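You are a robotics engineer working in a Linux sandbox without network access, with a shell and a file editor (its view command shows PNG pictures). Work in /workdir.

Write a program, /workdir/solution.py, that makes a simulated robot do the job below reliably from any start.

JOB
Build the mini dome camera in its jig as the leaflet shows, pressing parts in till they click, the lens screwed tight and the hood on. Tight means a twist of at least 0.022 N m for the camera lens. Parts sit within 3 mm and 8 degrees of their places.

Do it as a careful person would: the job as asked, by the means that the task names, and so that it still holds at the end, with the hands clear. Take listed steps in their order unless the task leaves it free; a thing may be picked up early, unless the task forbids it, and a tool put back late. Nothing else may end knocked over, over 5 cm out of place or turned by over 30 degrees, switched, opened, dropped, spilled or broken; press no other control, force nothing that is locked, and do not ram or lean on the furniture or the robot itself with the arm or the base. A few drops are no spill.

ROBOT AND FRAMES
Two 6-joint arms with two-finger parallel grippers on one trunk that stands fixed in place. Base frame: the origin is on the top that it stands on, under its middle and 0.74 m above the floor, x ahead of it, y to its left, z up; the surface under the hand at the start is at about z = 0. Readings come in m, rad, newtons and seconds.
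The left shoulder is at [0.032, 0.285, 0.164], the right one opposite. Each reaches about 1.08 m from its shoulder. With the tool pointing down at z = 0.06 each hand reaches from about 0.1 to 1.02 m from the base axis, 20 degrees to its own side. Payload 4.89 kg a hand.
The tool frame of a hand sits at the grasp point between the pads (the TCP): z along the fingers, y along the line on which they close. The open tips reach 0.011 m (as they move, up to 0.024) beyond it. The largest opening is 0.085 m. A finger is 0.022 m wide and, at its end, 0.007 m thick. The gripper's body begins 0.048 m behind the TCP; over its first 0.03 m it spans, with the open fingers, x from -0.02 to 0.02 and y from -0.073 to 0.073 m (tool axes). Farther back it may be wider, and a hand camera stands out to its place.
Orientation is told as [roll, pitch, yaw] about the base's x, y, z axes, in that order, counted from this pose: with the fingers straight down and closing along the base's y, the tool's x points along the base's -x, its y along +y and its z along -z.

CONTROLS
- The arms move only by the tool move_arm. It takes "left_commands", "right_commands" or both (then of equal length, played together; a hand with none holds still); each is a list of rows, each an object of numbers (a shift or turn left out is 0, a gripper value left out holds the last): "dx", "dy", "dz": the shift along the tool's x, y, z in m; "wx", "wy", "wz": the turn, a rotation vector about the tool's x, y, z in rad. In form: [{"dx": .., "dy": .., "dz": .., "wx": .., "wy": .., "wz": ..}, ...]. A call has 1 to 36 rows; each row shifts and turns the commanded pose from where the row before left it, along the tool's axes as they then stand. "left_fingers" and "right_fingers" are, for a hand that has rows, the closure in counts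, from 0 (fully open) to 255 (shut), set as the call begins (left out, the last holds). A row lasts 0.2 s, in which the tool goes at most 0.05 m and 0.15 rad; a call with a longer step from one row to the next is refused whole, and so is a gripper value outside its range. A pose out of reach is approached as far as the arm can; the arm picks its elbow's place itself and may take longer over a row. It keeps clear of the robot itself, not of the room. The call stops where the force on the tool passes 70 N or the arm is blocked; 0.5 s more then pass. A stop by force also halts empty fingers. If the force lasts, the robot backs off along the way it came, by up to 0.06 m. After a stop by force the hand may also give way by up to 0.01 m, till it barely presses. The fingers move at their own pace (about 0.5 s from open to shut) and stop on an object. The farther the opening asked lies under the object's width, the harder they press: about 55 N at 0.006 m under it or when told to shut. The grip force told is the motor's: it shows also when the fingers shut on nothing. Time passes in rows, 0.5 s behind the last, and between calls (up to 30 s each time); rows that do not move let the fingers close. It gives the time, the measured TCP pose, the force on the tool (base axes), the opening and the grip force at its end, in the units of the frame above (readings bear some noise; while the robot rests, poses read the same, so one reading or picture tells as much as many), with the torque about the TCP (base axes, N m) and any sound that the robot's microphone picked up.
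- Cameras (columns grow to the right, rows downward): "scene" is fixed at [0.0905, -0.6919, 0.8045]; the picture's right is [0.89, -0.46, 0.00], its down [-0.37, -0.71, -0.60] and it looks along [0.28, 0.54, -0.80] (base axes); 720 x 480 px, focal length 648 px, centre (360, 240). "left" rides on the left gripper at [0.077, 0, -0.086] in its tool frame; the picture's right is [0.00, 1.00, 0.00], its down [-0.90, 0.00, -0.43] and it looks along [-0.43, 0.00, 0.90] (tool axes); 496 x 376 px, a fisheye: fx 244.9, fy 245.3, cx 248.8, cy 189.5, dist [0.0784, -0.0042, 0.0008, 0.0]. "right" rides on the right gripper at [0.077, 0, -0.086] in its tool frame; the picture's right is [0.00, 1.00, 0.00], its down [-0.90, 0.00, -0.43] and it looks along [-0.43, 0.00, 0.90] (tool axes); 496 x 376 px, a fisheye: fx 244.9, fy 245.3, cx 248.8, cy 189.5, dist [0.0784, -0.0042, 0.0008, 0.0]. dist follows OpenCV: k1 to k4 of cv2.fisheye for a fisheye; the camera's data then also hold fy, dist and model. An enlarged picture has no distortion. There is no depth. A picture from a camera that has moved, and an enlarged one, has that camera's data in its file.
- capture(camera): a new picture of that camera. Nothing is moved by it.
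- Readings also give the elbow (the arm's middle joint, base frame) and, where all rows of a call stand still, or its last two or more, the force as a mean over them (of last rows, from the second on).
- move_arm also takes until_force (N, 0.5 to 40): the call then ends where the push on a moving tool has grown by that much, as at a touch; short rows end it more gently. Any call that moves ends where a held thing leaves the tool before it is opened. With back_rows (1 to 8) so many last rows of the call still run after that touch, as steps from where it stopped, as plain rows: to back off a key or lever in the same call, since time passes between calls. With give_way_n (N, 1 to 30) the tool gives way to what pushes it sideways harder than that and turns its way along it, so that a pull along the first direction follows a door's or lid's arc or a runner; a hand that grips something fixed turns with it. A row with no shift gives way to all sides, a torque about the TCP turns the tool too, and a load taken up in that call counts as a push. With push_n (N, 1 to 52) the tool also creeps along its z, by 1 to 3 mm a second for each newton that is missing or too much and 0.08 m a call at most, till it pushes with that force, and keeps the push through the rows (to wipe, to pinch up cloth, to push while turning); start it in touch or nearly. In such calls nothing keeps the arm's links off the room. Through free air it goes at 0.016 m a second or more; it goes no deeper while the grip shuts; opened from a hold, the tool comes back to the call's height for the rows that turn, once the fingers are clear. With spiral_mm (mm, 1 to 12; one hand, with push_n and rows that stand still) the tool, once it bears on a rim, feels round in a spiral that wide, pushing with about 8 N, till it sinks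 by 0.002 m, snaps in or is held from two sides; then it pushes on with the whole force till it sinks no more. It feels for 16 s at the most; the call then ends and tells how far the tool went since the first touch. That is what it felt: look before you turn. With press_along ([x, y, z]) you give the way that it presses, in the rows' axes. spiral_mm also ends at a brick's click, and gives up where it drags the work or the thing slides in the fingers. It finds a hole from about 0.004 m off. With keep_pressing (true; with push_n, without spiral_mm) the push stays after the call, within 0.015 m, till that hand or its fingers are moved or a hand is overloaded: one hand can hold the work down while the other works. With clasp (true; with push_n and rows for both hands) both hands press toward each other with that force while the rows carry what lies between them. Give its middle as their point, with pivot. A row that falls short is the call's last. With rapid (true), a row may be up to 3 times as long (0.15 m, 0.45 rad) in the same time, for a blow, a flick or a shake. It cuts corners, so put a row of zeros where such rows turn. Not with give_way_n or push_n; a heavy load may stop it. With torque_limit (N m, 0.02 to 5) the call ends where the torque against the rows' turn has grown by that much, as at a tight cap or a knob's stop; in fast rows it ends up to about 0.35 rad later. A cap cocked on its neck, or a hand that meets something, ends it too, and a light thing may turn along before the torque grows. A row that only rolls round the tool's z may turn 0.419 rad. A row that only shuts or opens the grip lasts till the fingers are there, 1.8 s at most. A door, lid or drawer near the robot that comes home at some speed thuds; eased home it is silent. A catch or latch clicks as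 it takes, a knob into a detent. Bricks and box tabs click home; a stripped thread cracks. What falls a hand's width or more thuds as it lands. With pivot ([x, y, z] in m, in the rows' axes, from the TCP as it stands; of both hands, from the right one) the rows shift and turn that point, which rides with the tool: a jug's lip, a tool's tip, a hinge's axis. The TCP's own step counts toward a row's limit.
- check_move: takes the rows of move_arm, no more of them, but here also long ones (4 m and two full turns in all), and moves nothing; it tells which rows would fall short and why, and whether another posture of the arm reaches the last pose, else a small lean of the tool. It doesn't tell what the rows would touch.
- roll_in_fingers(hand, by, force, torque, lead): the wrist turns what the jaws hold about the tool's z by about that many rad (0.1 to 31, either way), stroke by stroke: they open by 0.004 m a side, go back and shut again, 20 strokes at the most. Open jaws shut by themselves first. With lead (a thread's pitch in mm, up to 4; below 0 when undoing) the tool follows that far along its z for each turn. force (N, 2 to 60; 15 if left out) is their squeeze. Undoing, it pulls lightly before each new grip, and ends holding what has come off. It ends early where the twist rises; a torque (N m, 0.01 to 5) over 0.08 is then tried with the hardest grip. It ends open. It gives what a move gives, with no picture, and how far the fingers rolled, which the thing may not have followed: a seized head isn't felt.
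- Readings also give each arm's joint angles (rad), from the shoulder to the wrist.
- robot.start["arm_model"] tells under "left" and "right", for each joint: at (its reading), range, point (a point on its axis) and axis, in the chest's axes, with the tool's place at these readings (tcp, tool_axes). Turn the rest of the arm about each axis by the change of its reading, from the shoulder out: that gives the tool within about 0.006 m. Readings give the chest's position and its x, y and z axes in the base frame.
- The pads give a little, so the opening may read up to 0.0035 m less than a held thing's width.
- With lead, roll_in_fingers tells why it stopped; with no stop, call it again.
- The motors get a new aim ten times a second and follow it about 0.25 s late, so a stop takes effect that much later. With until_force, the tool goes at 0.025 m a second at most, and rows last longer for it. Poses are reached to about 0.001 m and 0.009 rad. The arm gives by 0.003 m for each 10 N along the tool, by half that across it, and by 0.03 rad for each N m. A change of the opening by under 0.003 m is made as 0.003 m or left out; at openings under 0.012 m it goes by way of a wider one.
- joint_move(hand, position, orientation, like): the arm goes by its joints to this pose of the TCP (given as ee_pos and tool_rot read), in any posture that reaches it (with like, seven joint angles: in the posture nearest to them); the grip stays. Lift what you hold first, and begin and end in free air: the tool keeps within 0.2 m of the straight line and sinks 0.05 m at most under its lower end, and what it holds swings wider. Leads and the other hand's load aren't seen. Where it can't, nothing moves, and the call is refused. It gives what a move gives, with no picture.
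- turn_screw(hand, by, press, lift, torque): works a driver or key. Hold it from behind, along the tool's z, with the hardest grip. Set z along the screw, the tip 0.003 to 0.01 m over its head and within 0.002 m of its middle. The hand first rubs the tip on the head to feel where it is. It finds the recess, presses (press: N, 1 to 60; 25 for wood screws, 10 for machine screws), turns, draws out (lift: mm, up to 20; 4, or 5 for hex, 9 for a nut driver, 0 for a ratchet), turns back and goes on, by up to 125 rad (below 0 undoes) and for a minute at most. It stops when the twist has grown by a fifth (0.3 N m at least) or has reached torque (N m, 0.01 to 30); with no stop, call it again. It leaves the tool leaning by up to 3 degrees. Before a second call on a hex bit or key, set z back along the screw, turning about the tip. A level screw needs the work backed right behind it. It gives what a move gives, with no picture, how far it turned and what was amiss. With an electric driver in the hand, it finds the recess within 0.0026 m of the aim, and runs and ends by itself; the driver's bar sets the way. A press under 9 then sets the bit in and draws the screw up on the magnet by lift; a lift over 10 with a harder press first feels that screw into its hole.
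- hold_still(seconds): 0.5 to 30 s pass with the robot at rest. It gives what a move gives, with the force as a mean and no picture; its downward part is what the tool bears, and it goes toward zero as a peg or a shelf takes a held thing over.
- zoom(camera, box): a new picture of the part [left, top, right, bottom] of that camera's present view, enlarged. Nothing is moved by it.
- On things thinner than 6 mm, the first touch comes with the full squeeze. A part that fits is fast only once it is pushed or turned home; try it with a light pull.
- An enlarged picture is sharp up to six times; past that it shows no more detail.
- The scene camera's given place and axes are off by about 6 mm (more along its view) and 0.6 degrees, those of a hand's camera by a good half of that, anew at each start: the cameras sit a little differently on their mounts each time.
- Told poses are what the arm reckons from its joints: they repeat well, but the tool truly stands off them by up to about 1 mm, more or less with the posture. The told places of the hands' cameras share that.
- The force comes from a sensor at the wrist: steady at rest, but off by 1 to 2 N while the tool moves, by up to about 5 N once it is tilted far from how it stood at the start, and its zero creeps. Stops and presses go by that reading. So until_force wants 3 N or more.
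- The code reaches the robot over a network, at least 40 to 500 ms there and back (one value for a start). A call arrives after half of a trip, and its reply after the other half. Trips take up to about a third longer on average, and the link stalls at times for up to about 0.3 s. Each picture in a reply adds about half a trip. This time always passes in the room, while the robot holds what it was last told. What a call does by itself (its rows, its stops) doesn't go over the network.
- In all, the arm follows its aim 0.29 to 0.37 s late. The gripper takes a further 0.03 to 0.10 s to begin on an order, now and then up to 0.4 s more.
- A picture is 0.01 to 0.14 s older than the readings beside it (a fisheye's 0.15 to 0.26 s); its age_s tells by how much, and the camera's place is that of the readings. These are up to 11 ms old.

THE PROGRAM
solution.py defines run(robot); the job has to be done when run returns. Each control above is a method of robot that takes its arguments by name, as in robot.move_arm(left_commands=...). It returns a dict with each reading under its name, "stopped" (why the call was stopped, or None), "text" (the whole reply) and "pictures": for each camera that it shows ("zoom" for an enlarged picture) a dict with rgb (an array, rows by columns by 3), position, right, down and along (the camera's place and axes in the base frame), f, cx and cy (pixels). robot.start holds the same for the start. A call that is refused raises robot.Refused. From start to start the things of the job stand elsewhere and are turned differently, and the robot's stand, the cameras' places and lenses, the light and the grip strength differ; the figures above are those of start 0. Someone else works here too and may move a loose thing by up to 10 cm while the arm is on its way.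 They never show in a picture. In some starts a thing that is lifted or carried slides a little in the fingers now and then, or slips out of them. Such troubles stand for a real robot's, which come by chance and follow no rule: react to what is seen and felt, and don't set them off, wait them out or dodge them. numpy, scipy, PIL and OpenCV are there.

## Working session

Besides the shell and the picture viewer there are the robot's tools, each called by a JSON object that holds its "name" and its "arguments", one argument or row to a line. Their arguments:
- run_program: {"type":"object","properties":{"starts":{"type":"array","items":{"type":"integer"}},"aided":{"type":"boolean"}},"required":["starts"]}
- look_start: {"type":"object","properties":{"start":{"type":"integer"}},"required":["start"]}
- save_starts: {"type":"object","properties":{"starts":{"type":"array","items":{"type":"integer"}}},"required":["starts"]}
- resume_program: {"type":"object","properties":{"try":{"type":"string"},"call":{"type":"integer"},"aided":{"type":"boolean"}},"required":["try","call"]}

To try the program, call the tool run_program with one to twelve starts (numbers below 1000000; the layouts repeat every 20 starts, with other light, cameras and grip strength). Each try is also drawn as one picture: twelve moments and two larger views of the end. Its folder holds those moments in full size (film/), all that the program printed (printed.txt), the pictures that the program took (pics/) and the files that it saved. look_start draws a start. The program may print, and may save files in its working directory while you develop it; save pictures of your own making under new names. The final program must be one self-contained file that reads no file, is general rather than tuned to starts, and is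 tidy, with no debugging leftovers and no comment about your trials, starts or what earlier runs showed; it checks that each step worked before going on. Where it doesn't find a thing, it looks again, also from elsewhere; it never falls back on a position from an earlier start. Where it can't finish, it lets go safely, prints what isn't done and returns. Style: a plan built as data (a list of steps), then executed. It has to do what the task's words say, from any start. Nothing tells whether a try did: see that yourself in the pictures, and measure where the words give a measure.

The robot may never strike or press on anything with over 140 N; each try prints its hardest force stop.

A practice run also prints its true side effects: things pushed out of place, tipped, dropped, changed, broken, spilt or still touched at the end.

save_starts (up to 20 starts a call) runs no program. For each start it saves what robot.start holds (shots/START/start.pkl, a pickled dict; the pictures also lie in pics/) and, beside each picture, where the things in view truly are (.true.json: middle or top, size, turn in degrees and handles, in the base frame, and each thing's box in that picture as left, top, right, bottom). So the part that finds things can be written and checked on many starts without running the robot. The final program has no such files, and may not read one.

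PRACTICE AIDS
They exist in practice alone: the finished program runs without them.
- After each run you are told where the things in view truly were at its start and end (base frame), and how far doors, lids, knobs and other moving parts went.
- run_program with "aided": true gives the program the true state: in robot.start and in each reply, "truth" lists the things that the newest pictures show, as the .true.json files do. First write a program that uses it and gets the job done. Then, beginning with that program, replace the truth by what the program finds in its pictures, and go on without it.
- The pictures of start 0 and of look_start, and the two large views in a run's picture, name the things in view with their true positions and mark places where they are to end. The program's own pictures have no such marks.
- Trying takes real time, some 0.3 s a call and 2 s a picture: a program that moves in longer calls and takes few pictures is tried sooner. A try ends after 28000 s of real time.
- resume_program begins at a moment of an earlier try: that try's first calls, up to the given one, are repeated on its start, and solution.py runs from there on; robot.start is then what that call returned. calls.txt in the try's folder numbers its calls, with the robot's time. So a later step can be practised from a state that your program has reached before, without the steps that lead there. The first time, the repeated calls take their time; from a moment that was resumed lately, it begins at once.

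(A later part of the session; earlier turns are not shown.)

View /tmp/o.png

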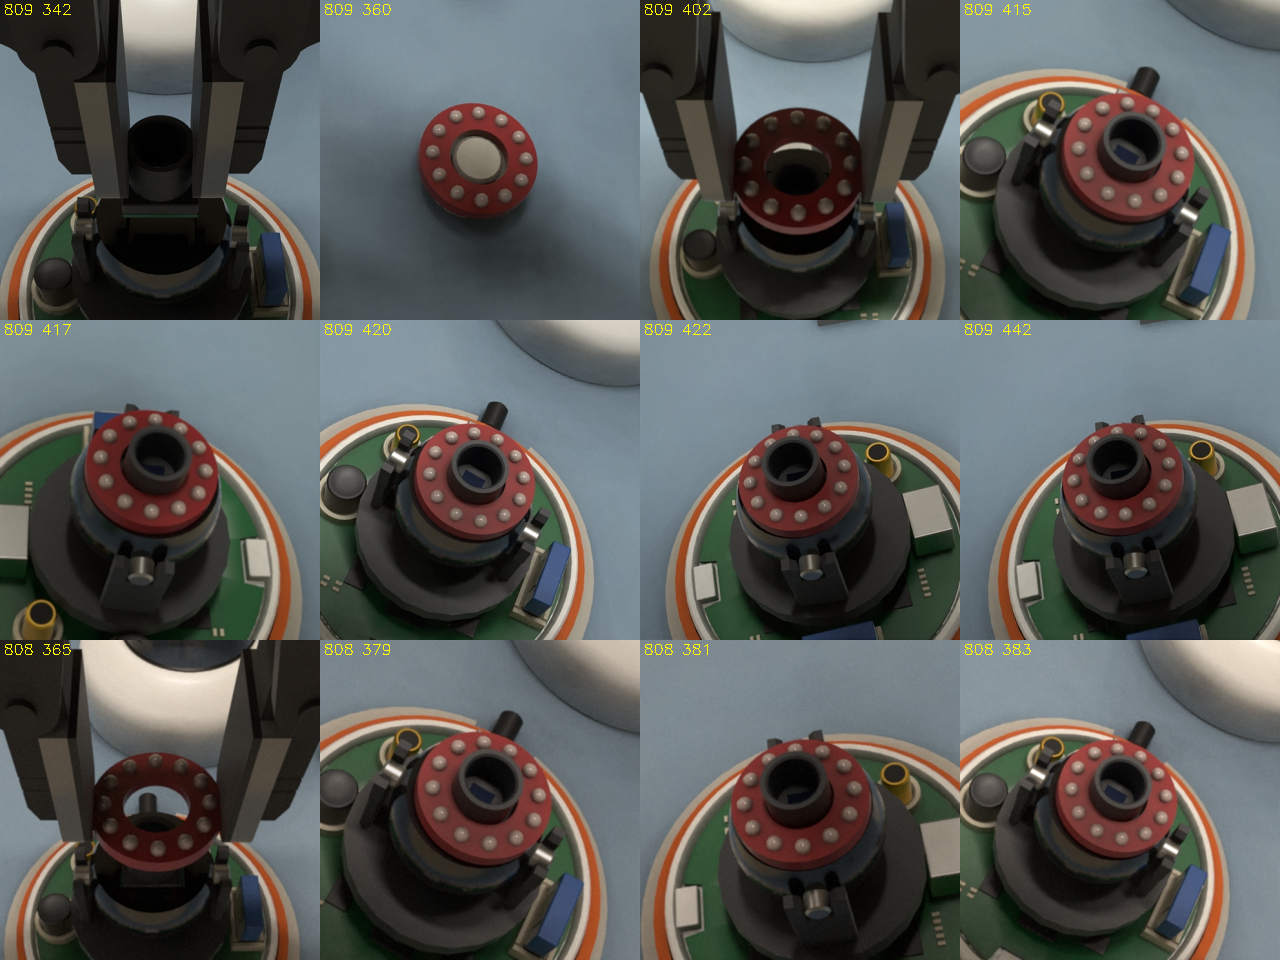

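```bash
cd /workdir; wc -l dev/[a-h]_*.py; cat dev/fin.py; cat dev/h_*.py
```

```text
  199 dev/a_geometry.py
  164 dev/b_kit.py
  272 dev/c_view.py
  226 dev/d_arms.py
  232 dev/e_bench.py
  224 dev/f_grips.py
  323 dev/g_job.py
  294 dev/h_assembly.py
 1934 total
# offline replay helpers for final-build runs
from tools import *
def fin_pics(run):
    d=glob.glob(f'/workdir/runs/*{run}*')[0]
    zs=[int(l.split()[0]) for l in open(d+'/calls.txt') if l.split()[3]=='zoom']
    fs=sorted(glob.glob(d+'/pics/*_zoom.png'),key=lambda f:int(f.split('/')[-1].split('_')[0]))
    return dict(zip(zs,fs))
COT=pose([0.077,0,-0.086],Rotation.from_matrix(np.transpose([[0,1,0],[-0.9026,0,-0.4305],[-0.4305,0,0.9026]])).as_matrix())
def fin_view(f,mount=np.eye(4),colour=None,opening=0.085):
    j=json.load(open(f[:-3]+'json')); j['rgb']=cv2.imread(f)[...,::-1]
    tool=camera_pose(j)@inverse(COT)
    v=View(j,mount,fingers(tool,opening),colour); v.tool=tool; return v
def yaw_of(p): return round(float(np.degrees(turn_between(np.eye(4),p)[2])),2)
def fin_setup(run,verbose=True,spot=False):
    P=fin_pics(run); ks=list(P)
    V={'left':[fin_view(P[k]) for k in ks[:4]],'right':[fin_view(P[k]) for k in ks[4:10]]}
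    C={h:board_colour([v.rgb for v in V[h]]) for h in V}
    for h in V:
        for v in V[h]: v.board_colour=C[h]
    b=Bench(); ev=V['left']+V['right']
    base,m=b.find_base(ev); log=[f'find {yaw_of(base)} ({m:.2f})']
    M={}
    for h,kk in (('right',ks[10:14]),('left',ks[14:18])):
        vs=[fin_view(P[k],colour=C[h]) for k in kk]
        M[h],base,s=fit_mount(vs,base); log.append(f'{h} {yaw_of(base)} ({s:.2f})')
        for v in V[h]: v.camera=v.told@M[h]
    b.places[BASE]=base; b.find_fixtures(ev); log.append(f'board {yaw_of(b.board)} {np.round((b.board-base)[:3,3]*1000,1)} leaflet {yaw_of(b.leaflet)}')
    if spot:
        for th in (False,True):
            for parts in LOOK_ALIKES: b.spot(parts,ev,th)
    if verbose: print(run,*log,flush=True)
    return b,P,M,C
if __name__=='__main__':
    for r in sys.argv[1:]: fin_setup(r)


# ---------------------------------------------------------------- building the camera

ATTEMPTS = 8          # at each step
TIGHT = 0.022         # the twist on the lens, in N m
DOUBT = 0.009         # by how much a measured twist may be off


@dataclass(frozen=True)
class Step:
    """How a part goes in. Heights are in mm above its seat."""
    part: Part
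    then: tuple           # the Builder's methods that check it and make it fast
    clear: float          # above this height it can touch nothing
    mouth: float          # here it enters what guides it
    inside: float = 2.3   # below this height it has surely done so
    drop: float = 0.0     # it is let go here, as the fingers can't follow it farther
    push: float = 0.0     # the force, in N, with which it is pushed home in the grip
    play: float = 0.1     # how far it may be turned in its seat, in rad
    clicks: bool = True
    thumb: tuple = ()     # the height, and the opening, at which fingertips can press on it


class Gauge:
    """Tells the twist on a thread from the wrist's noisy readings, against those of easy turning."""

    def __init__(self, idle):
        self.easy, self.readings = list(idle), list(idle)

    def twists(self, count):
        return np.array(self.readings[-count:]) - np.mean(self.easy[-30:])

    @property
    def resists(self):
        return self.twists(2).max() > 0.6 * TIGHT

    @property
    def tight(self):
        """Whether the twist has been high enough for a while and rises steeply, or for a long while."""
        return self.twists(8 if self.twists(2).mean() > 2 * TIGHT else 16).mean() > TIGHT

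    def note(self, reading):
        if not self.resists:
            self.easy.append(reading)
        self.readings.append(reading)

    def tare(self, idle):
        """Begins anew from fresh readings in free air, as the zero creeps; gives the last twist against them."""
        self.easy, self.readings = list(idle), [*idle, *self.readings[-4:]]
        return self.twists(4).mean()


class Builder(Hands):
    """Fits parts to the base."""

    def __init__(self, robot):
        super().__init__(robot)
        self.fitter = None      # the arm that set the last part in
        self.clicks_due = 0     # clicks, less pops, that are heard if all that is fitted holds

    @property
    def clicked(self):
        return self.readings["clicks"] >= self.clicks_due

    def check_base(self, arm):
        """Looks where exactly the base stands, as seen from this hand in this posture."""
        bench = self.bench
        mark = CIRCUIT_BOARD if CIRCUIT_BOARD in bench.fitted and arm.part is not HOOD else BASE
        view = arm.look(bench.middle(mark), mark.shape.radius + 5 * MM)
        held = [(arm.part.shape, arm.tool @ arm.hold)] if arm.part else []
        others = bench.bodies(without=[mark]) + held
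        fits = [refine(mark.shape, bench.places[mark] @ spin(yaw), [view], UNMOVED, 2.5 * MM, others)
                for yaw in ([0] if mark is BASE else [0, -0.06, 0.06, -0.12, 0.12])]
        place, _ = best([(fits[0][0], 1.06 * fits[0][1]), *fits[1:]])
        change = place @ inverse(bench.places[mark])
        for part in bench.fitted:
            bench.places[part] = change @ bench.places[part]

    def press(self, arm, most, lowest, till_click=True):
        """Presses down ever harder, till it clicks or the force or the height is at its limit; then eases off."""
        for _ in range(16):
            if (till_click and self.clicked) or arm.load[2] > most - 1.5 or arm.tool[2, 3] < lowest:
                break
            arm.bear(min(most, arm.load[2] + 6))
        for _ in range(4):
            if arm.load[2] > 4 or np.linalg.norm(arm.load[:2]) > 3:
                arm.bear(1)

    def insert(self, step):
        """Finds the part and sets it into its seat, unless it has slipped squarely into it."""
        part, bench = step.part, self.bench
        slipped = part in bench.lifted and part not in bench.places
        self.locate(part)
        place = bench.places[part]
        seats = [seat for seat in bench.seat(part) @ np.array(part.spins(36))
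                 if slipped and part.sits_in(seat, place) and abs(turn_between(seat, place)[2]) < step.play]
        bench.places[part] = seats[0] if seats else self.set_in(step)
        bench.fitted.append(part)
        for arm in self.arms:
            arm.blocked.clear()

    def set_in(self, step):
        """Fetches the part, lowers it into its seat and lets go; gives its pose there."""
        part, bench = step.part, self.bench
        lift = pose((step.drop + 1.1) * MM * Z) if step.drop else np.eye(4)
        stance = self.fetch(part, bench.seat(part) @ lift)
        arm, seat = stance.arm, inverse(bench.places[BASE]) @ stance.place @ inverse(lift)

        def tool_at(height):
            return shifted(bench.places[BASE] @ seat, height * MM * Z) @ inverse(arm.hold)

        def height():
            return (arm.tool @ arm.hold - bench.places[BASE] @ seat)[2, 3] / MM

        def inside(margin=0.0):
            return height() < step.inside + margin or (step.clicks and self.clicked)

        self.fitter, self.clicks_due = arm, self.readings["clicks"] + step.clicks
        if step.push > 5:
            arm.set_opening(arm.grip.width - FIRM)
        self.travel(arm, tool_at(step.clear + 12))
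        for _ in range(3):
            self.check_hold(arm)
            self.check_base(arm)
            arm.move(tool_at(step.clear + 10))
            if arm.feel_to(tool_at(step.mouth + 2), 4):
                arm.settle(tool_at(step.mouth + 2))
                arm.feel_to(tool_at(step.drop or -2), 4)
            self.check_grip(arm)
            if step.push and not inside():
                arm.feel_round()
            if inside(0.6):
                break
            arm.move(shifted(arm.tool, (step.clear + 12 - height()) * MM * Z), stride=0.008)
        else:
            raise Setback(f"the {part.name} doesn't go into its seat")
        if step.push:
            self.press(arm, step.push, tool_at(-3)[2, 3], step.clicks)
        self.withdraw(arm, arm.grip.openings[1])
        return bench.places[BASE] @ seat

    def inspect(self, step):
        """Looks whether the part lies in its seat; if not, it counts as loose again."""
        part, bench = step.part, self.bench
        seat, others = bench.places[part], bench.bodies(without=[part])
        views = self.views_of(bench.middle(part), max(0.03, part.shape.radius + 0.012), self.fitter)
        seated = refine(part.shape, seat, views, (MM, MM, MM, 0.015, 0.015, 0.1), 2 * MM, others)
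        guesses = [pose(seat[:3, 3], rotation) for rotation in [seat[:3, :3], *leaning_turns(seat[:3, :3], (0.1, 0.3))]]
        offsets = lattice(8 * MM, MM, np.arange(0, step.mouth + 4, 2) * MM)
        astray, merit = match(part.shape, guesses, offsets, views, RESTING, others)
        place, merit = best([seated, (astray, merit - 0.06)])
        if merit < GLIMPSED or not part.sits_in(seat, place):
            bench.fitted.remove(part)
            bench.places[part] = place
            raise Setback(f"the {part.name} doesn't lie in its seat")

    def over_axis(self, arm, point, opening, yaws):
        """The upright tool pose, at the easiest of some yaws, that has the fingertips at a point."""
        tools = [tool_down(point + tip_length(opening) * Z, yaw) for yaw in yaws]
        return min(tools, key=lambda tool: strain(arm, tool))

    def click(self, step):
        """Presses the part home till it clicks, or else has twice borne the whole force and shows in its seat."""
        for _ in range(2):
            if not self.clicked:
                pressed = self.thumb(step)
                if not self.clicked:
                    self.inspect(step)
                    if not pressed:
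                        raise Setback(f"the fingertips didn't get onto the {step.part.name}")
        if not self.clicked:
            print(f"The {step.part.name} is pressed fully into its seat, but no click was heard.")

    def thumb(self, step):
        """Presses on the part with the fingertips; tells whether they met it at the height that is due."""
        arm, (height, opening) = self.fitter, MM * np.array(step.thumb)
        yaws = turn_between(np.eye(4), self.bench.places[BASE])[2] + np.pi / 4 * np.array([-3, -1, 1, 3])
        tool = self.over_axis(arm, apply(self.bench.places[step.part], height * Z), opening, yaws)
        self.lead(arm)
        self.travel(arm, shifted(tool, 45 * MM * Z), opening)
        if arm.feel_to(shifted(tool, 5 * MM * Z)):
            arm.settle(shifted(tool, 5 * MM * Z))
            arm.feel_to(shifted(tool, -2 * MM * Z), 4)
        met = distance(arm.tool, tool) < 3 * MM
        if met:
            self.press(arm, 52, tool[2, 3] - 4 * MM)
        arm.play([{"dz": -0.018}] * 3)
        return met

    def stroke(self, arm, gauge, push):
        """Turns what the fingers hold bit by bit, more slowly once it resists, till it is tight or the stroke ends."""
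        turned = 0.0
        arm.bear(push)
        while turned < 1.35 and not gauge.tight:
            roll = 0.035 if gauge.resists else 0.138
            arm.bear(push, roll)
            gauge.note(arm.twist)
            turned += roll

    def screw(self, step):
        """Turns the lens in with a light grip, bearing on it so that the base doesn't turn along."""
        arm, width = self.fitter, step.part.pinches[0].width * MM
        neck = apply(self.bench.places[step.part], 5.3 * MM * Z)
        level = self.over_axis(arm, neck, width, np.arange(-1.5, 1.6, 0.25))
        start, loose = level @ spin(-0.7), width + 8 * MM
        self.travel(arm, shifted(start, 20 * MM * Z), loose)
        self.check_base(arm)
        start[:2, 3] = self.bench.places[step.part][:2, 3]
        arm.feel_to(shifted(start, 3 * MM * Z))
        gauge, twist = Gauge(arm.idle_twists()), 0.0
        for number in range(24):
            arm.settle(shifted(start, 2 * MM * Z))
            arm.feel_to(start)
            arm.set_opening(width - 2.5 * MM)
            if not arm.gripping:
                break
            self.stroke(arm, gauge, push=7 if number else 0)
            arm.set_opening(loose)
            start[:2, 3] = arm.tool[:2, 3]
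            arm.move(shifted(arm.tool, 3 * MM * Z), shifted(start, 3 * MM * Z))
            if gauge.tight:
                twist = gauge.tare(arm.idle_twists())
            if twist > TIGHT + DOUBT:
                break
        self.withdraw(arm, loose)
        if twist < TIGHT:
            raise Setback(f"the {step.part.name} doesn't get tight")
        print(f"The {step.part.name} is tight, at a twist of {twist:.3f} N m.")

    def square_up(self, _):
        """Sets the base straight in its jig, by closing the fingers loosely round its gland."""
        arm, board = self.fitter, self.bench.board
        yaws = turn_between(np.eye(4), board)[2] + np.array([0, np.pi])
        gland = self.bench.places[BASE][:3, 3] + board[:3, :3] @ [69 * MM, 0, 1.8 * MM]
        tool = self.over_axis(arm, gland, 10 * MM, yaws)
        self.travel(arm, shifted(tool, 20 * MM * Z), 32 * MM)
        arm.feel_to(tool)
        if distance(arm.tool, tool) < 2 * MM:
            for opening in (22, 16, 10):
                arm.set_opening(opening * MM)
        self.withdraw(arm, 32 * MM)

    def carry_out(self, step):
        self.free_hands()
        if BASE not in self.bench.places:
            self.set_up()
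        if step.part not in self.bench.fitted:
            self.insert(step)
        for action in step.then:
            getattr(self, action)(step)

    def clear_away(self):
        self.free_hands()
        for arm in self.arms:
            self.park(arm)


PLAN = [
    Step(RING, ("inspect",), clear=8.5, mouth=8.5, inside=12, drop=8.5, clicks=False),
    Step(CIRCUIT_BOARD, ("inspect", "click"), clear=17, mouth=12, push=6, thumb=(1.9, 22)),
    Step(MICROPHONE, ("click",), clear=5, mouth=4, push=18, thumb=(14.1, 0)),
    Step(SPEAKER, ("click",), clear=5, mouth=4, push=18, thumb=(13.2, 0)),
    Step(POWER_MODULE, ("click",), clear=6, mouth=5, push=18, thumb=(17.1, 0)),
    Step(PAN_RING, ("click",), clear=8, mouth=5, inside=3, push=18, thumb=(6, 0)),
    Step(EYEBALL, ("click",), clear=20, mouth=8.2, inside=5, push=18, thumb=(28.8, 0)),
    Step(SENSOR, ("click",), clear=7, mouth=6, inside=4, push=18, thumb=(16.9, 0)),
    Step(LAMP, ("inspect", "click"), clear=11, mouth=11, inside=9, drop=1.8, push=4, play=0.27, clicks=False,
         thumb=(10.9, 0)),
    Step(LENS, ("inspect", "screw", "click"), clear=5, mouth=5, inside=3.2, drop=2.3, clicks=False, thumb=(15.6, 0)),
    Step(LINER, ("inspect", "click"), clear=50, mouth=25, inside=20, push=8, clicks=False, thumb=(50.3, 0)),
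    Step(HOOD, ("click", "square_up"), clear=69, mouth=6, push=32, thumb=(37, 64)),
]


def persist(action, robot):
    """Begins an action again after each setback; tells whether it came to its end."""
    for _ in range(ATTEMPTS):
        try:
            action()
            return True
        except (Setback, robot.Refused, np.linalg.LinAlgError) as setback:
            print(f"Setback: {setback}.")
    return False


def run(robot):
    builder = Builder(robot)
    for number, step in enumerate(PLAN):
        if not persist(lambda: builder.carry_out(step), robot):
            print("Not done:", ", ".join(later.part.name for later in PLAN[number:]))
            break
        print(f"The {step.part.name} is in.")
    persist(builder.clear_away, robot)
```

```bash
cd /workdir; cat dev/b_kit.py dev/c_view.py
```

```text
# ---------------------------------------------------------------- the kit (mm; each part upright on z = 0)

def can(radius, height, paint):
    profile = [(0, 0), (radius - 0.7, 0), (radius, 0.7), (radius, height - 0.5), (radius - 0.5, height), (0, height)]
    return lathe(profile, paint, count=24)


def tab_and_gland():
    return (block(7.3, 11.7, 14, 17.7, "white", (-40, 0)),
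            rod(3.8, 45, 63.6, "dark", place=pose(5 * Z, turn(np.pi / 2 * Y))))


def draw_base():
    dish = [(0, 0), (49.9, 0), (49.9, 9.9), (45.8, 9.9), (45.8, 16.5), (45, 18), (43.2, 18), (42, 14.3), (0, 14.3)]
    post = [(0, 14), (9, 14), (9, 25.1), (8, 26.1), (6, 26.1), (6, 30.1), (4.9, 31), (0, 31)]
    return Shape(tube(55.9, 50.5, 0, 6.1, "cream"), lathe(dish, "white"), lathe(post, "metal", count=24),
                 *tab_and_gland())


def draw_circuit_board():
    angles = np.radians(np.r_[np.linspace(-168.5, 168.5, 46), 176, -176])
    round_about = np.c_[np.cos(angles), np.sin(angles)]
    rim = np.vstack([41.5 * round_about[:-2], [(-35.2, 6.8), (-35.2, -6.8)]])
    hole = 9.4 * round_about
    plate = [np.c_[loop, np.full(48, z)] for loop, z in ((hole, 0), (rim, 0), (rim, 1.9), (hole, 1.9))]
    slot = [(18.8, 6.6, 1.9), (23, 11, 1.9), (23, 11, 6.9), (20.4, 7.7, 6.9), (18.8, 6.6, 6.1)]
    chips = [(-21, 0, 12, 12), (-19, 18, 10, 6), (4, 17, 8, 4), (18, 6, 5, 8), (18, -18, 8, 10), (0, -17, 5, 5),
             (-20, -17, 6, 8)]
    return Shape(loft(plate, "green"), loft([rectangle(*size, (0, -34)) for size in slot], "cream"),
                 tube(8.5, 6.4, 1.9, 5.9, "cream", (0, 32.9), 24), tube(6.5, 4.4, 1.9, 5.9, "cream", (23.3, 23.3), 24),
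                 block(12, 15.8, 1.9, 13.9, "metal", (33.1, 0)),
                 *(block(length, width, 1.9, 2.8, "dark", (x, y)) for x, y, length, width in chips))


def draw_power_module():
    return Shape(block(18, 5.8, 0, 6.3, "dark"), block(19.8, 5.8, 6.3, 17.1, "blue"),
                 block(10.2, 6.4, 8.1, 15.1, "dark"))


def draw_pan_ring():
    solids = [tube(27.1, 6.3, 0, 6, "dark", count=24)]
    for y in (-21.5, 21.5):
        solids.append(block(13.9, 3, 6, 22.2, "dark", (0, y)))
        for side in (-1, 1):
            levels = [(0, 22.2, 5.15), (3.6, 22.2, 5.15), (3.6, 29.3, 5.15), (2.1, 30.9, 5.9), (0, 30.9, 5.9)]
            solids.append(loft([rectangle(size, 3 * (size > 0), z, (side * x, y)) for size, z, x in levels], "dark"))
    return Shape(*solids)


def draw_eyeball():
    ball = [circle(18.9 * np.cos(a), 19.9 + 18.9 * np.sin(a)) for a in np.linspace(-1.134, 0.491, 9)]
    square = 9 * circle(1, 0) / np.abs(circle(1, 0)).max(1, keepdims=True)
    loops = [circle(0, 0), circle(8, 0), *ball, square + 28.8 * Z, square + 21.8 * Z, circle(0, 21.8)]
    return Shape(loft(loops, "dark"), *(rod(3, 17, 23.3, "metal", count=16, place=pose(19.85 * Z, turn(angle * X)))
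                                        for angle in (-np.pi / 2, np.pi / 2)))


def draw_lamp():
    bead = [(0, 4), *((1.75 * np.cos(a), 4.8 + 1.75 * np.sin(a)) for a in np.linspace(-0.47, np.pi / 2, 5))]
    diodes = [lathe(bead, "red", at[:2], 12) for at in circle(12.65, 0, count=12)]
    return Shape(tube(16, 7.95, 0, 4, "red"), *diodes)


def draw_lens():
    profile = [(0, 0), (4.4, 0), (5.3, 0.8), (5.3, 6.1), (8.5, 6.1), (8.5, 15.6), (4.5, 15.6), (0, 15.6)]
    return Shape(lathe(profile, ["dark"] * 6 + ["glass"] * 2, count=24))


def draw_hood():
    shoulder = [(38.4 + 11.5 * np.cos(a), 20.6 + 11.5 * np.sin(a)) for a in np.linspace(0, 1.1, 4)]
    bubble = [(29.5 * np.cos(a), 47.9 + 29.5 * np.sin(a)) for a in np.linspace(0, np.pi / 2, 7)]
    profile = [(46.5, 0), (49.9, 0), *shoulder, (30.6, 38), (29.5, 37.7), *bubble, (0, 40), (28, 36), (46.5, 22)]
    return Shape(lathe(profile, ["white"] * 6 + ["dark"] + ["glass"] * 9 + ["white"] * 2))


def draw_stands():
    """What is fixed to the kit board, in the frame of the base."""
    holders = [(10, 6.8, 15, 175), (8, 4.7, 15, 235), (8.5, 5.5, 170, -145), (16, 12.4, 10, -210)]
    return Shape(rod(23.8, 0, 10, "cream", (125, 150)), rod(8.2, 10, 12.8, "cream", (125, 150)),
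                 rod(11.5, 0, 10, "cream", (105, -180)), frame((26, 13.6), (19.5, 7.6), 0, 4, "cream", (15, 115)),
                 *(block(108, 6, 0, 8, "cream", (125, y)) for y in (260, 310)),
                 *(tube(outer, inner, 0, 4, "cream", (x, y), 24) for outer, inner, x, y in holders))


@dataclass(frozen=True, eq=False)
class Pinch:
    """Where the pads can meet a part (mm), how far the tips go past the middle, and how second-rate that is."""
    middle: tuple
    closing: np.ndarray
    width: float
    depth: float
    cost: float = 0.0


class Part:
    """A part of the kit; symmetry counts the turns about z that leave it the same (0: it is round)."""

    def __init__(self, name, shape, paint, symmetry, seat, pinches=(), either_way_up=False):
        self.name, self.shape, self.paint, self.symmetry, self.pinches = name, shape, paint, symmetry, pinches
        self.seat = pose(MM * np.array(seat))
        self.cloud = shape.cloud()
        self.attitudes = [down for down in self.ways_to_rest() if not either_way_up or down[2] < 0.9]

    def spins(self, steps=24):
        count = self.symmetry or steps
        return [spin(2 * np.pi * number / count) for number in range(count)]

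    def sits_in(self, seat, place):
        """Whether the part, at a place, is in a seat, or is about to click into it."""
        lean = angle_between(place[:3, 2], Z)
        rise = (place - seat)[2, 3] + lean * self.shape.radius
        return distance(place, seat) < 2.5 * MM and lean < 0.06 and rise < 2.9 * MM

    def ways_to_rest(self):
        """The directions, in the part's frame, that can point down as it rests; upright comes first."""
        faces = ConvexHull(self.shape.corners).equations
        weight = self.shape.scatter(500)[0].mean(0)
        feet = weight - faces[:, :3] * (faces @ np.r_[weight, 1])[:, None]
        steady = faces[(np.c_[feet, np.ones(len(feet))] @ faces.T).max(1) < 0.1 * MM]
        heights, found = -steady @ np.r_[weight, 1], [-Z]
        for down in steady[np.argsort(heights), :3][np.sort(heights) < 3.6 * heights.min()]:
            if max((turned[:3, :3] @ down @ np.transpose(found)).max() for turned in self.spins()) < np.cos(0.4):
                found.append(down if self.symmetry else np.array([np.hypot(*down[:2]), 0, down[2]]))
        return found


BASE = Part("base", draw_base(), "pale", 1, (0, 0, 0))
RING = Part("sealing ring", Shape(tube(49.85, 46.4, 0, 2.9, "orange")), "orange", 0, (0, 0, 9.9),
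            [Pinch((0, 47.5, 1.45), Y, 4.8, 2), Pinch((0, 47.5, 1.45), Y, 4.8, 0.9, 2.5)], either_way_up=True)
CIRCUIT_BOARD = Part("circuit board", draw_circuit_board(), "green", 1, (0, 0, 14.3),
                     [Pinch((33.1, 0, 10), X, 12, 4.5), Pinch((33.1, 0, 10), Y, 15.8, 3.5, 0.5)])
MICROPHONE = Part("microphone", Shape(can(3.9, 14, "gold"), rod(3.3, 14, 14.15, "dark", count=12)), "gold", 0,
                  (23.3, 23.3, 16.2), [Pinch((0, 0, 11), Y, 7.9, 3.2), Pinch((0, 0, 3), Y, 7.9, 3.2, 0.5),
                                       Pinch((0, 0, 7.1), Z, 14.2, 3.2, 1)])
SPEAKER = Part("speaker", Shape(can(5.9, 13.2, "dark")), "dark", 0, (0, 32.9, 16.2),
               [Pinch((0, 0, 10.2), Y, 11.9, 3.5), Pinch((0, 0, 2.5), Y, 11.9, 3.2, 0.5),
                Pinch((0, 0, 6.6), Z, 13.2, 4.5, 1)], either_way_up=True)
POWER_MODULE = Part("power module", draw_power_module(), "blue", 2, (0, -34, 16.2),
                    [Pinch((0, 0, 12.5), Y, 6.4, 4), Pinch((0, 0, 2), X, 18, 2.2, 0.5), Pinch((0, 0, 3), Y, 6.4, 3, 1),
                     Pinch((0, 0, 8.55), Z, 17.1, 2.2, 1.5), Pinch((0, 0, 12), X, 19.8, 2.2, 2)])
PAN_RING = Part("pan ring", draw_pan_ring(), "dark", 2, (0, 0, 26.1),
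                [Pinch((0, 0, 18), Y, 46, 8), Pinch((0, 0, 3), X, 54.2, 2.2, 0.5), Pinch((0, 0, 3), Y, 54.2, 2.2, 1)])
EYEBALL = Part("eyeball", draw_eyeball(), "dark", 2, (0, 0, 32),
               [Pinch((0, 0, 19.9), X, 37.8, 7), Pinch((0, 0, 19.9), Y, 46.6, 5, 0.5),
                *(Pinch((0, 0, 19.9), turn(yaw * Z) @ X, 37.8, 4, 1.5) for yaw in (-0.6, 0.6))])
SENSOR = Part("image sensor", Shape(block(17, 17, 0, 5.5, "dark"), tube(7.5, 5.85, 5.5, 16.9, "dark", count=24)),
              "dark", 4, (0, 0, 54.8), [Pinch((0, 0, 13.5), Y, 15, 4), Pinch((0, 0, 2.7), Y, 17, 2.2, 0.5)])
LAMP = Part("lamp ring", draw_lamp(), "red", 12, (0, 0, 60.8),
            [Pinch((0, 0, 2.2), Y, 32, 3.7), Pinch((0, 0, 2.2), Y, 32, 1.6, 0.5)])
LENS = Part("lens", draw_lens(), "dark", 0, (0, 0, 66.8),
            [Pinch((0, 0, 12), Y, 17, 4), Pinch((0, 0, 2.3), Y, 10.6, 2.6, 0.5)])
LINER = Part("liner", Shape(tube(26.8, 24.8, 0, 26.8, "dark")), "dark", 0, (0, 0, 32.1),
             [Pinch((0, 0, 20), Y, 53.6, 8), Pinch((0, 0, 5), Y, 53.6, 4, 0.5)], either_way_up=True)
HOOD = Part("hood", draw_hood(), "pale", 0, (0, 0, 12.8), [Pinch((0, 0, 47.5), Y, 59, 6.5)])
LOOK_ALIKES = ([CIRCUIT_BOARD], [RING], [HOOD], [LAMP], [MICROPHONE], [POWER_MODULE], [LINER, PAN_RING, EYEBALL],
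               [SENSOR, LENS, SPEAKER])
DECKS = ((BASE, 43, 14.3), (CIRCUIT_BOARD, 41.5, 16.2), (PAN_RING, 27, 32.1))   # flat tops: radius and height
BASE_MARKS = Shape(*tab_and_gland())
KIT_BOARD = Shape(block(300, 720, -8, 0, "board", (60, 0)))
STANDS = draw_stands()
LEAFLET = Shape(block(305, 420, -0.5, 0, "white", (152.5, 0), pose(3.8 * Z, turn(-np.pi / 3 * Y))))
BOARD_TOP = 8 * MM


# ---------------------------------------------------------------- pictures and fitting shapes to them

# Colours as log(red / green), log(blue / green) and log(brightness), each against the kit board's: mean, then spread.
COLOURS = {
    "board": ((0.00, 0.00, 0.00), (0.04, 0.04, 0.35)),
    "pale": ((0.17, -0.18, 0.15), (0.05, 0.07, 0.40)),
    "dark": ((0.11, -0.08, -1.00), (0.07, 0.08, 0.42)),
    "blue": ((-0.10, 0.24, -0.50), (0.10, 0.11, 0.40)),
    "gold": ((0.34, -0.80, -0.45), (0.10, 0.28, 0.50)),
    "green": ((-0.40, -0.48, -0.70), (0.22, 0.16, 0.45)),
    "orange": ((0.74, -0.56, -0.35), (0.14, 0.18, 0.45)),
    "red": ((0.65, -0.12, -0.45), (0.24, 0.08, 0.45)),
}
LOOKS = {"white": "pale", "cream": "pale", "metal": "pale", "glass": "dark"}


def board_colour(pictures):
    """The kit board's colour as one camera shows it: the bluest large area in its pictures."""
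    pixels = np.vstack([cv2.blur(rgb, (7, 7))[::4, ::4].reshape(-1, 3) for rgb in pictures]) + 6.0
    blueness = pixels[:, 2] / pixels[:, 1]
    return np.median(pixels[blueness > np.percentile(blueness, 96) * 0.975], axis=0)


def sample(image, pixels):
    """The image's values at pixel positions, given as an array (rows, columns, 2)."""
    pixels = pixels.astype(np.float32) - 0.5
    return cv2.remap(image, pixels[..., 0], pixels[..., 1], cv2.INTER_LINEAR, borderMode=cv2.BORDER_REPLICATE)


def cut_out(maps, corner, size):
    """A window of the maps, with zeros where it lies outside them."""
    window = np.zeros((len(maps), *size[::-1]), np.float32)
    low, high = np.clip([corner, corner + size], 0, maps.shape[:0:-1])
    if (high > low).all():
        (left, top), (right, bottom) = low - corner, high - corner
        window[:, top:bottom, left:right] = maps[:, low[1]:high[1], low[0]:high[0]]
    return window


def camera_pose(picture):
    axes = np.transpose([picture["right"], picture["down"], picture["along"]])
    return pose(picture["position"], Rotation.from_matrix(axes).as_matrix())


class View:
    """An enlarged picture of a hand camera, with the bodies that stood in its way."""

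    def __init__(self, picture, mount, bodies=(), board_colour=None):
        self.told = camera_pose(picture)
        self.camera = self.told @ mount
        self.focal, self.centre = picture["f"], np.array([picture["cx"], picture["cy"]])
        self.rgb = np.ascontiguousarray(picture["rgb"])
        self.size = np.array(self.rgb.shape[1::-1])
        self.bodies, self.board_colour = list(bodies), board_colour
        self.tone = cv2.GaussianBlur(np.sqrt(self.rgb.astype(np.float32) + 4), (0, 0), 1.0)
        self.grain = float(np.median(np.linalg.norm(np.diff(self.tone, axis=0), axis=2))) + 0.004

    @property
    def eye(self):
        return self.camera[:3, 3]

    def relative_to(self, origin):
        """The same view, told in another frame."""
        view = copy(self)
        view.camera = inverse(origin) @ self.camera
        view.bodies = [(shape, inverse(origin) @ place) for shape, place in self.bodies]
        return view

    def project(self, points, camera=None):
        local = apply(inverse(self.camera if camera is None else camera), points)
        return self.centre + self.focal * local[..., :2] / local[..., 2:]

    def on_level(self, pixels, z):
        """Where the rays through these pixels meet the level z."""
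        flat = (np.asarray(pixels, float) - self.centre) / self.focal
        rays = np.concatenate([flat, np.ones_like(flat[..., :1])], -1) @ self.camera[:3, :3].T
        return self.eye + rays * (z - self.eye[2]) / rays[..., 2:]

    def covers(self, pixels, margin=3):
        return ((pixels > margin) & (pixels < self.size - margin)).all(-1)

    def sees(self, point, margin=0):
        return self.pixel_size(point) > 0 and bool(self.covers(self.project(point), margin))

    def pixel_size(self, point):
        return float((point - self.eye) @ self.camera[:3, 2]) / self.focal

    @cached_property
    def colour_maps(self):
        """For each colour, how likely each pixel is to have it."""
        logs = np.log((cv2.GaussianBlur(self.rgb.astype(np.float32), (0, 0), 1.0) + 6) / np.float32(self.board_colour))
        hue = np.stack([logs[..., 0] - logs[..., 1], logs[..., 2] - logs[..., 1], logs.mean(2)])
        odds = np.array([(1 + (((hue - mean) / spread) ** 2).sum(0) / 8) ** -5.5 / spread.prod()
                         for mean, spread in np.float32(list(COLOURS.values()))[..., None, None]])
        return np.float16(odds / odds.sum(0))

    def colour_map(self, colour):
        return np.float32(self.colour_maps[list(COLOURS).index(colour)])

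    @lru_cache(maxsize=6)
    def clues(self, shrink):
        """Shrunk maps of edges in eight directions and of the colours: above zero for, below zero against."""
        def shrunk(image):
            return cv2.resize(image, None, fx=1 / shrink, fy=1 / shrink, interpolation=cv2.INTER_AREA)

        across, down = (cv2.Sobel(shrunk(self.tone), -1, *order) / 8 for order in ((1, 0), (0, 1)))
        cosine, sine = (across ** 2 - down ** 2).sum(2), 2 * (across * down).sum(2)
        power, near = np.hypot(cosine, sine) + 1e-9, np.ones((3, 3))
        ridges = power / (power + (4 * self.grain) ** 2 * shrink) * power / cv2.dilate(power, near)
        facing = [np.maximum(0, cosine * np.cos(a) + sine * np.sin(a)) / power for a in np.arange(8) * np.pi / 4]
        edges = [cv2.GaussianBlur(cv2.dilate(np.float32(ridges * each ** 2), near), (0, 0), 1.0) for each in facing]
        colours = [shrunk(self.colour_map(colour)) for colour in COLOURS]
        return np.array([np.float16(layer - 0.3) for layer in edges + colours])

    def patches(self, colour, z, size):
        """The middle, on the level z, and the length of each patch that has a colour, in shade or under glare too."""
        masks = [cv2.morphologyEx(self.colour_map(colour), cv2.MORPH_CLOSE, np.ones((5, 5))) > 0.5]
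        masks += [self.colour_map("board") < 0.5] * (colour in ("dark", "pale"))
        if colour == "dark":
            span = int(1.2 * size / self.pixel_size(self.on_level(self.centre, z)))
            masks.append(cv2.morphologyEx(np.log(self.tone.mean(2)), cv2.MORPH_BLACKHAT, np.ones((span, span))) > 0.17)
        for mask in masks:
            mask = cv2.morphologyEx(np.uint8(mask), cv2.MORPH_OPEN, np.ones((3, 3)))
            for border in cv2.findContours(mask, cv2.RETR_LIST, cv2.CHAIN_APPROX_SIMPLE)[0]:
                middle, radius = cv2.minEnclosingCircle(border)
                if -cv2.contourArea(border, True) > (0.1 if colour == "orange" else 0.7) * radius ** 2:
                    point = self.on_level(middle, z)
                    yield point, 2 * radius * self.pixel_size(point)

    def spill(self, shape, place, colour):
        """How much of a colour shows just outside a shape, where there should be none."""
        rim = cv2.convexHull(np.float32(self.project(apply(place, shape.corners))))[:, 0]
        rim = np.vstack([rim, (rim + np.roll(rim, 1, 0)) / 2])
        middle = (rim.min(0) + rim.max(0)) / 2
        return float(sample(self.colour_map(colour), (middle + 1.3 * (rim - middle))[None]).mean())

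    def faces_of(self, shape, place, count, others=()):
        """Pixels of visible surface points, their colours, and weights that add up to the share that nothing hides."""
        points, faces = shape.scatter(count)
        points, keep = apply(place, points), shape.faces_toward(place, self.eye)[faces]
        keep[keep] = in_sight(points[keep], self.eye, [(shape, place)])
        colours = np.array([list(COLOURS).index(LOOKS.get(paint, paint)) for paint in shape.paints[faces[keep]]], int)
        weights = np.bincount(colours)[colours] ** -0.5
        free = in_sight(points[keep], self.eye, [*self.bodies, *others])
        return self.project(points[keep][free]), colours[free], weights[free] / (weights.sum() + 1e-9)

    def evidence(self, shape, place, offsets, others=()):
        """How far the picture speaks for the shape lying at each of the offsets from a place."""
        middle = apply(place, shape.middle) if shape.radius < 0.1 else self.on_level(self.centre, place[2, 3])
        size = min(shape.radius, 55 * MM)
        shrink = max(1.0, round(size / self.pixel_size(middle) / 15) / 2)
        _, pixels, normals = self.edges_of(shape, place, 50 * shape.radius / size, others, margin=-200)
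        dots, colours, weights = self.faces_of(shape, place, 200, others)
        layers = np.r_[np.round(np.arctan2(normals[:, 1], normals[:, 0]) * 8 / np.pi).astype(int) % 8, 8 + colours]
        weights = np.r_[np.full(len(pixels), 0.6 * weights.sum() / (len(pixels) + 5)), 0.4 * weights].astype(np.float32)
        spots = (np.clip(np.vstack([pixels, dots]), -200, self.size + 200) // shrink).astype(int)
        shifts = np.round((self.project(middle + offsets) - self.project(middle)) / shrink).astype(int)
        if not len(spots):
            return np.zeros(len(offsets))
        corner, window = spots.min(0) + shifts.min(0), np.ptp(shifts, axis=0) + 1
        maps = cut_out(self.clues(shrink), corner, np.ptp(spots, axis=0) + window)
        spots, shifts = spots - spots.min(0), shifts - shifts.min(0)
        windows = sliding_window_view(maps, window[::-1], (1, 2))[layers, spots[:, 1], spots[:, 0]]
        return np.tensordot(weights, windows, 1)[shifts[:, 1], shifts[:, 0]]

    def edges_of(self, shape, place, count, others=(), margin=3):
        """Visible outline points of a shape (its own frame), their pixels and their normals there."""
        points, directions = outline(shape, place, self.eye, 2 * np.pi * shape.radius / count)
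        world = apply(place, points)
        pixels = self.project(world)
        keep = self.covers(pixels, margin)
        keep[keep] = in_sight(world[keep], self.eye, [*self.bodies, *others, (shape, place)])
        along = unit(self.project(apply(place, points + 1e-4 * directions)) - pixels)
        return points[keep], pixels[keep], along[keep][:, ::-1] * [1, -1]

    def nearest_edges(self, pixels, normals, reach):
        """For each outline point: how far along its normal the picture has an edge, and how clear it is."""
        steps = np.arange(-np.ceil(reach) - 2, np.ceil(reach) + 2.1, 0.5)
        line = pixels[:, None] + steps[:, None] * normals[:, None]
        aside = (normals[:, ::-1] * [1.5, -1.5])[:, None]
        tones = (sample(self.tone, line - aside) + sample(self.tone, line) + sample(self.tone, line + aside)) / 3
        slope = np.linalg.norm(tones[:, 2:] - tones[:, :-2], axis=2)
        before, here, after = slope[:, :-2], slope[:, 1:-1], slope[:, 2:]
        offsets = steps[2:-2]
        clearness = here ** 2 / (here ** 2 + (4 * self.grain) ** 2)
        merit = ((here >= before) & (here > after)) * clearness * here ** 0.4 * np.exp(-(offsets / reach) ** 2)
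        best = np.arange(len(pixels)), merit.argmax(1)
        bend = np.minimum(before[best] - 2 * here[best] + after[best], -1e-9)
        found = offsets[best[1]] + np.clip(0.25 * (before[best] - after[best]) / bend, -0.5, 0.5)
        return found, clearness[best] * (merit[best] > 0)


def adjust(shape, views, arrange, spreads, reaches, others=(), start=None, count=110):
    """Finds the values for which arrange(values) -> (pose, cameras) lays the shape on the pictures' edges.

    spreads tells how far each value is expected to lie from zero. Also gives the share of the outline that is met.
    """
    values, spreads, support = np.zeros(len(spreads)) if start is None else start, np.asarray(spreads, float), 0.0
    for reach in reaches:
        place, cameras = arrange(values)
        pairs = []
        for number, (view, camera) in enumerate(zip(views, cameras)):
            view.camera = camera
            points, pixels, normals = view.edges_of(shape, place, count, others)
            if len(points):
                found, clearness = view.nearest_edges(pixels, normals, reach)
                pairs.append((number, points, normals, (pixels * normals).sum(1) + found, clearness))
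        if not pairs:
            return values, 0.0

        def misses(guess):
            place, cameras = arrange(guess)
            return np.concatenate([(views[n].project(apply(place, points), cameras[n]) * normals).sum(1) - aim
                                   for n, points, normals, aim, _ in pairs])

        clearness = np.concatenate([pair[-1] for pair in pairs])
        miss = misses(values)
        slopes = np.stack([(misses(values + 1e-5 * row) - miss) / 1e-5 for row in np.eye(len(values))], 1)
        step = np.zeros(len(values))
        for _ in range(4):
            weights = 0.1 * clearness / (1 + ((miss + slopes @ step) / (0.3 * reach)) ** 2)
            step = -np.linalg.solve(slopes.T @ (weights[:, None] * slopes) + np.diag(spreads ** -2),
                                    slopes.T @ (weights * miss) + values / spreads ** 2)
        values = values + step
        support = float(np.mean(clearness * np.exp(-((miss + slopes @ step) / 1.5) ** 2)))
    for view, camera in zip(views, arrange(values)[1]):
        view.camera = camera
    return values, support


def refine(shape, place, views, spreads, slack, others=()):
    """The pose that fits the pictures best, from one that is off by the slack at most, and its merit from 0 to 1."""
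    centred, cameras = place @ pose(shape.middle), [view.camera for view in views]

    def arrange(values):
        return nudged(centred, values) @ pose(-shape.middle), cameras

    reach = np.clip(slack / min(view.pixel_size(centred[:3, 3]) for view in views), 3, 25)
    values, support = adjust(shape, views, arrange, spreads, np.geomspace(reach, 2, 6), others)
    place, agreement, count = arrange(values)[0], 0.0, 1e-6
    for view in views:
        dots, colours, weights = view.faces_of(shape, place, 300, others)
        inside = view.covers(dots)
        columns, rows = dots[inside].astype(int).T
        agreement += weights[inside] @ view.colour_maps[colours[inside], rows, columns]
        count += weights[inside].sum()
    return place, (0.65 * support + 0.35 * agreement / count) * min(1.0, count / 0.6)


def best(fits):
    return max(fits, key=lambda fit: fit[1], default=(None, 0.0))


def lattice(span, step, heights=(0.0,)):
    side = np.arange(-span, span + step / 2, step)
    return np.stack(np.meshgrid(side, side, heights), -1).reshape(-1, 3)


def match(shape, guesses, offsets, views, spreads, others=(), tries=3):
    """The best pose, and its merit, among guesses that may each be shifted by one of the offsets."""
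    ranked = []
    for place in guesses:
        near = [view for view in views if view.sees(apply(place, shape.middle))]
        if near:
            total = sum(view.evidence(shape, place, offsets, others) for view in near) / len(near)
            total -= np.abs(offsets[:, 2])
            ranked.append((total.max(), shifted(place, offsets[total.argmax()]), near))
    ranked.sort(key=lambda entry: -entry[0])
    slack = 0.13 * min(shape.radius, 55 * MM)
    return best(refine(shape, place, near, spreads, slack, others) for _, place, near in ranked[:tries])
```

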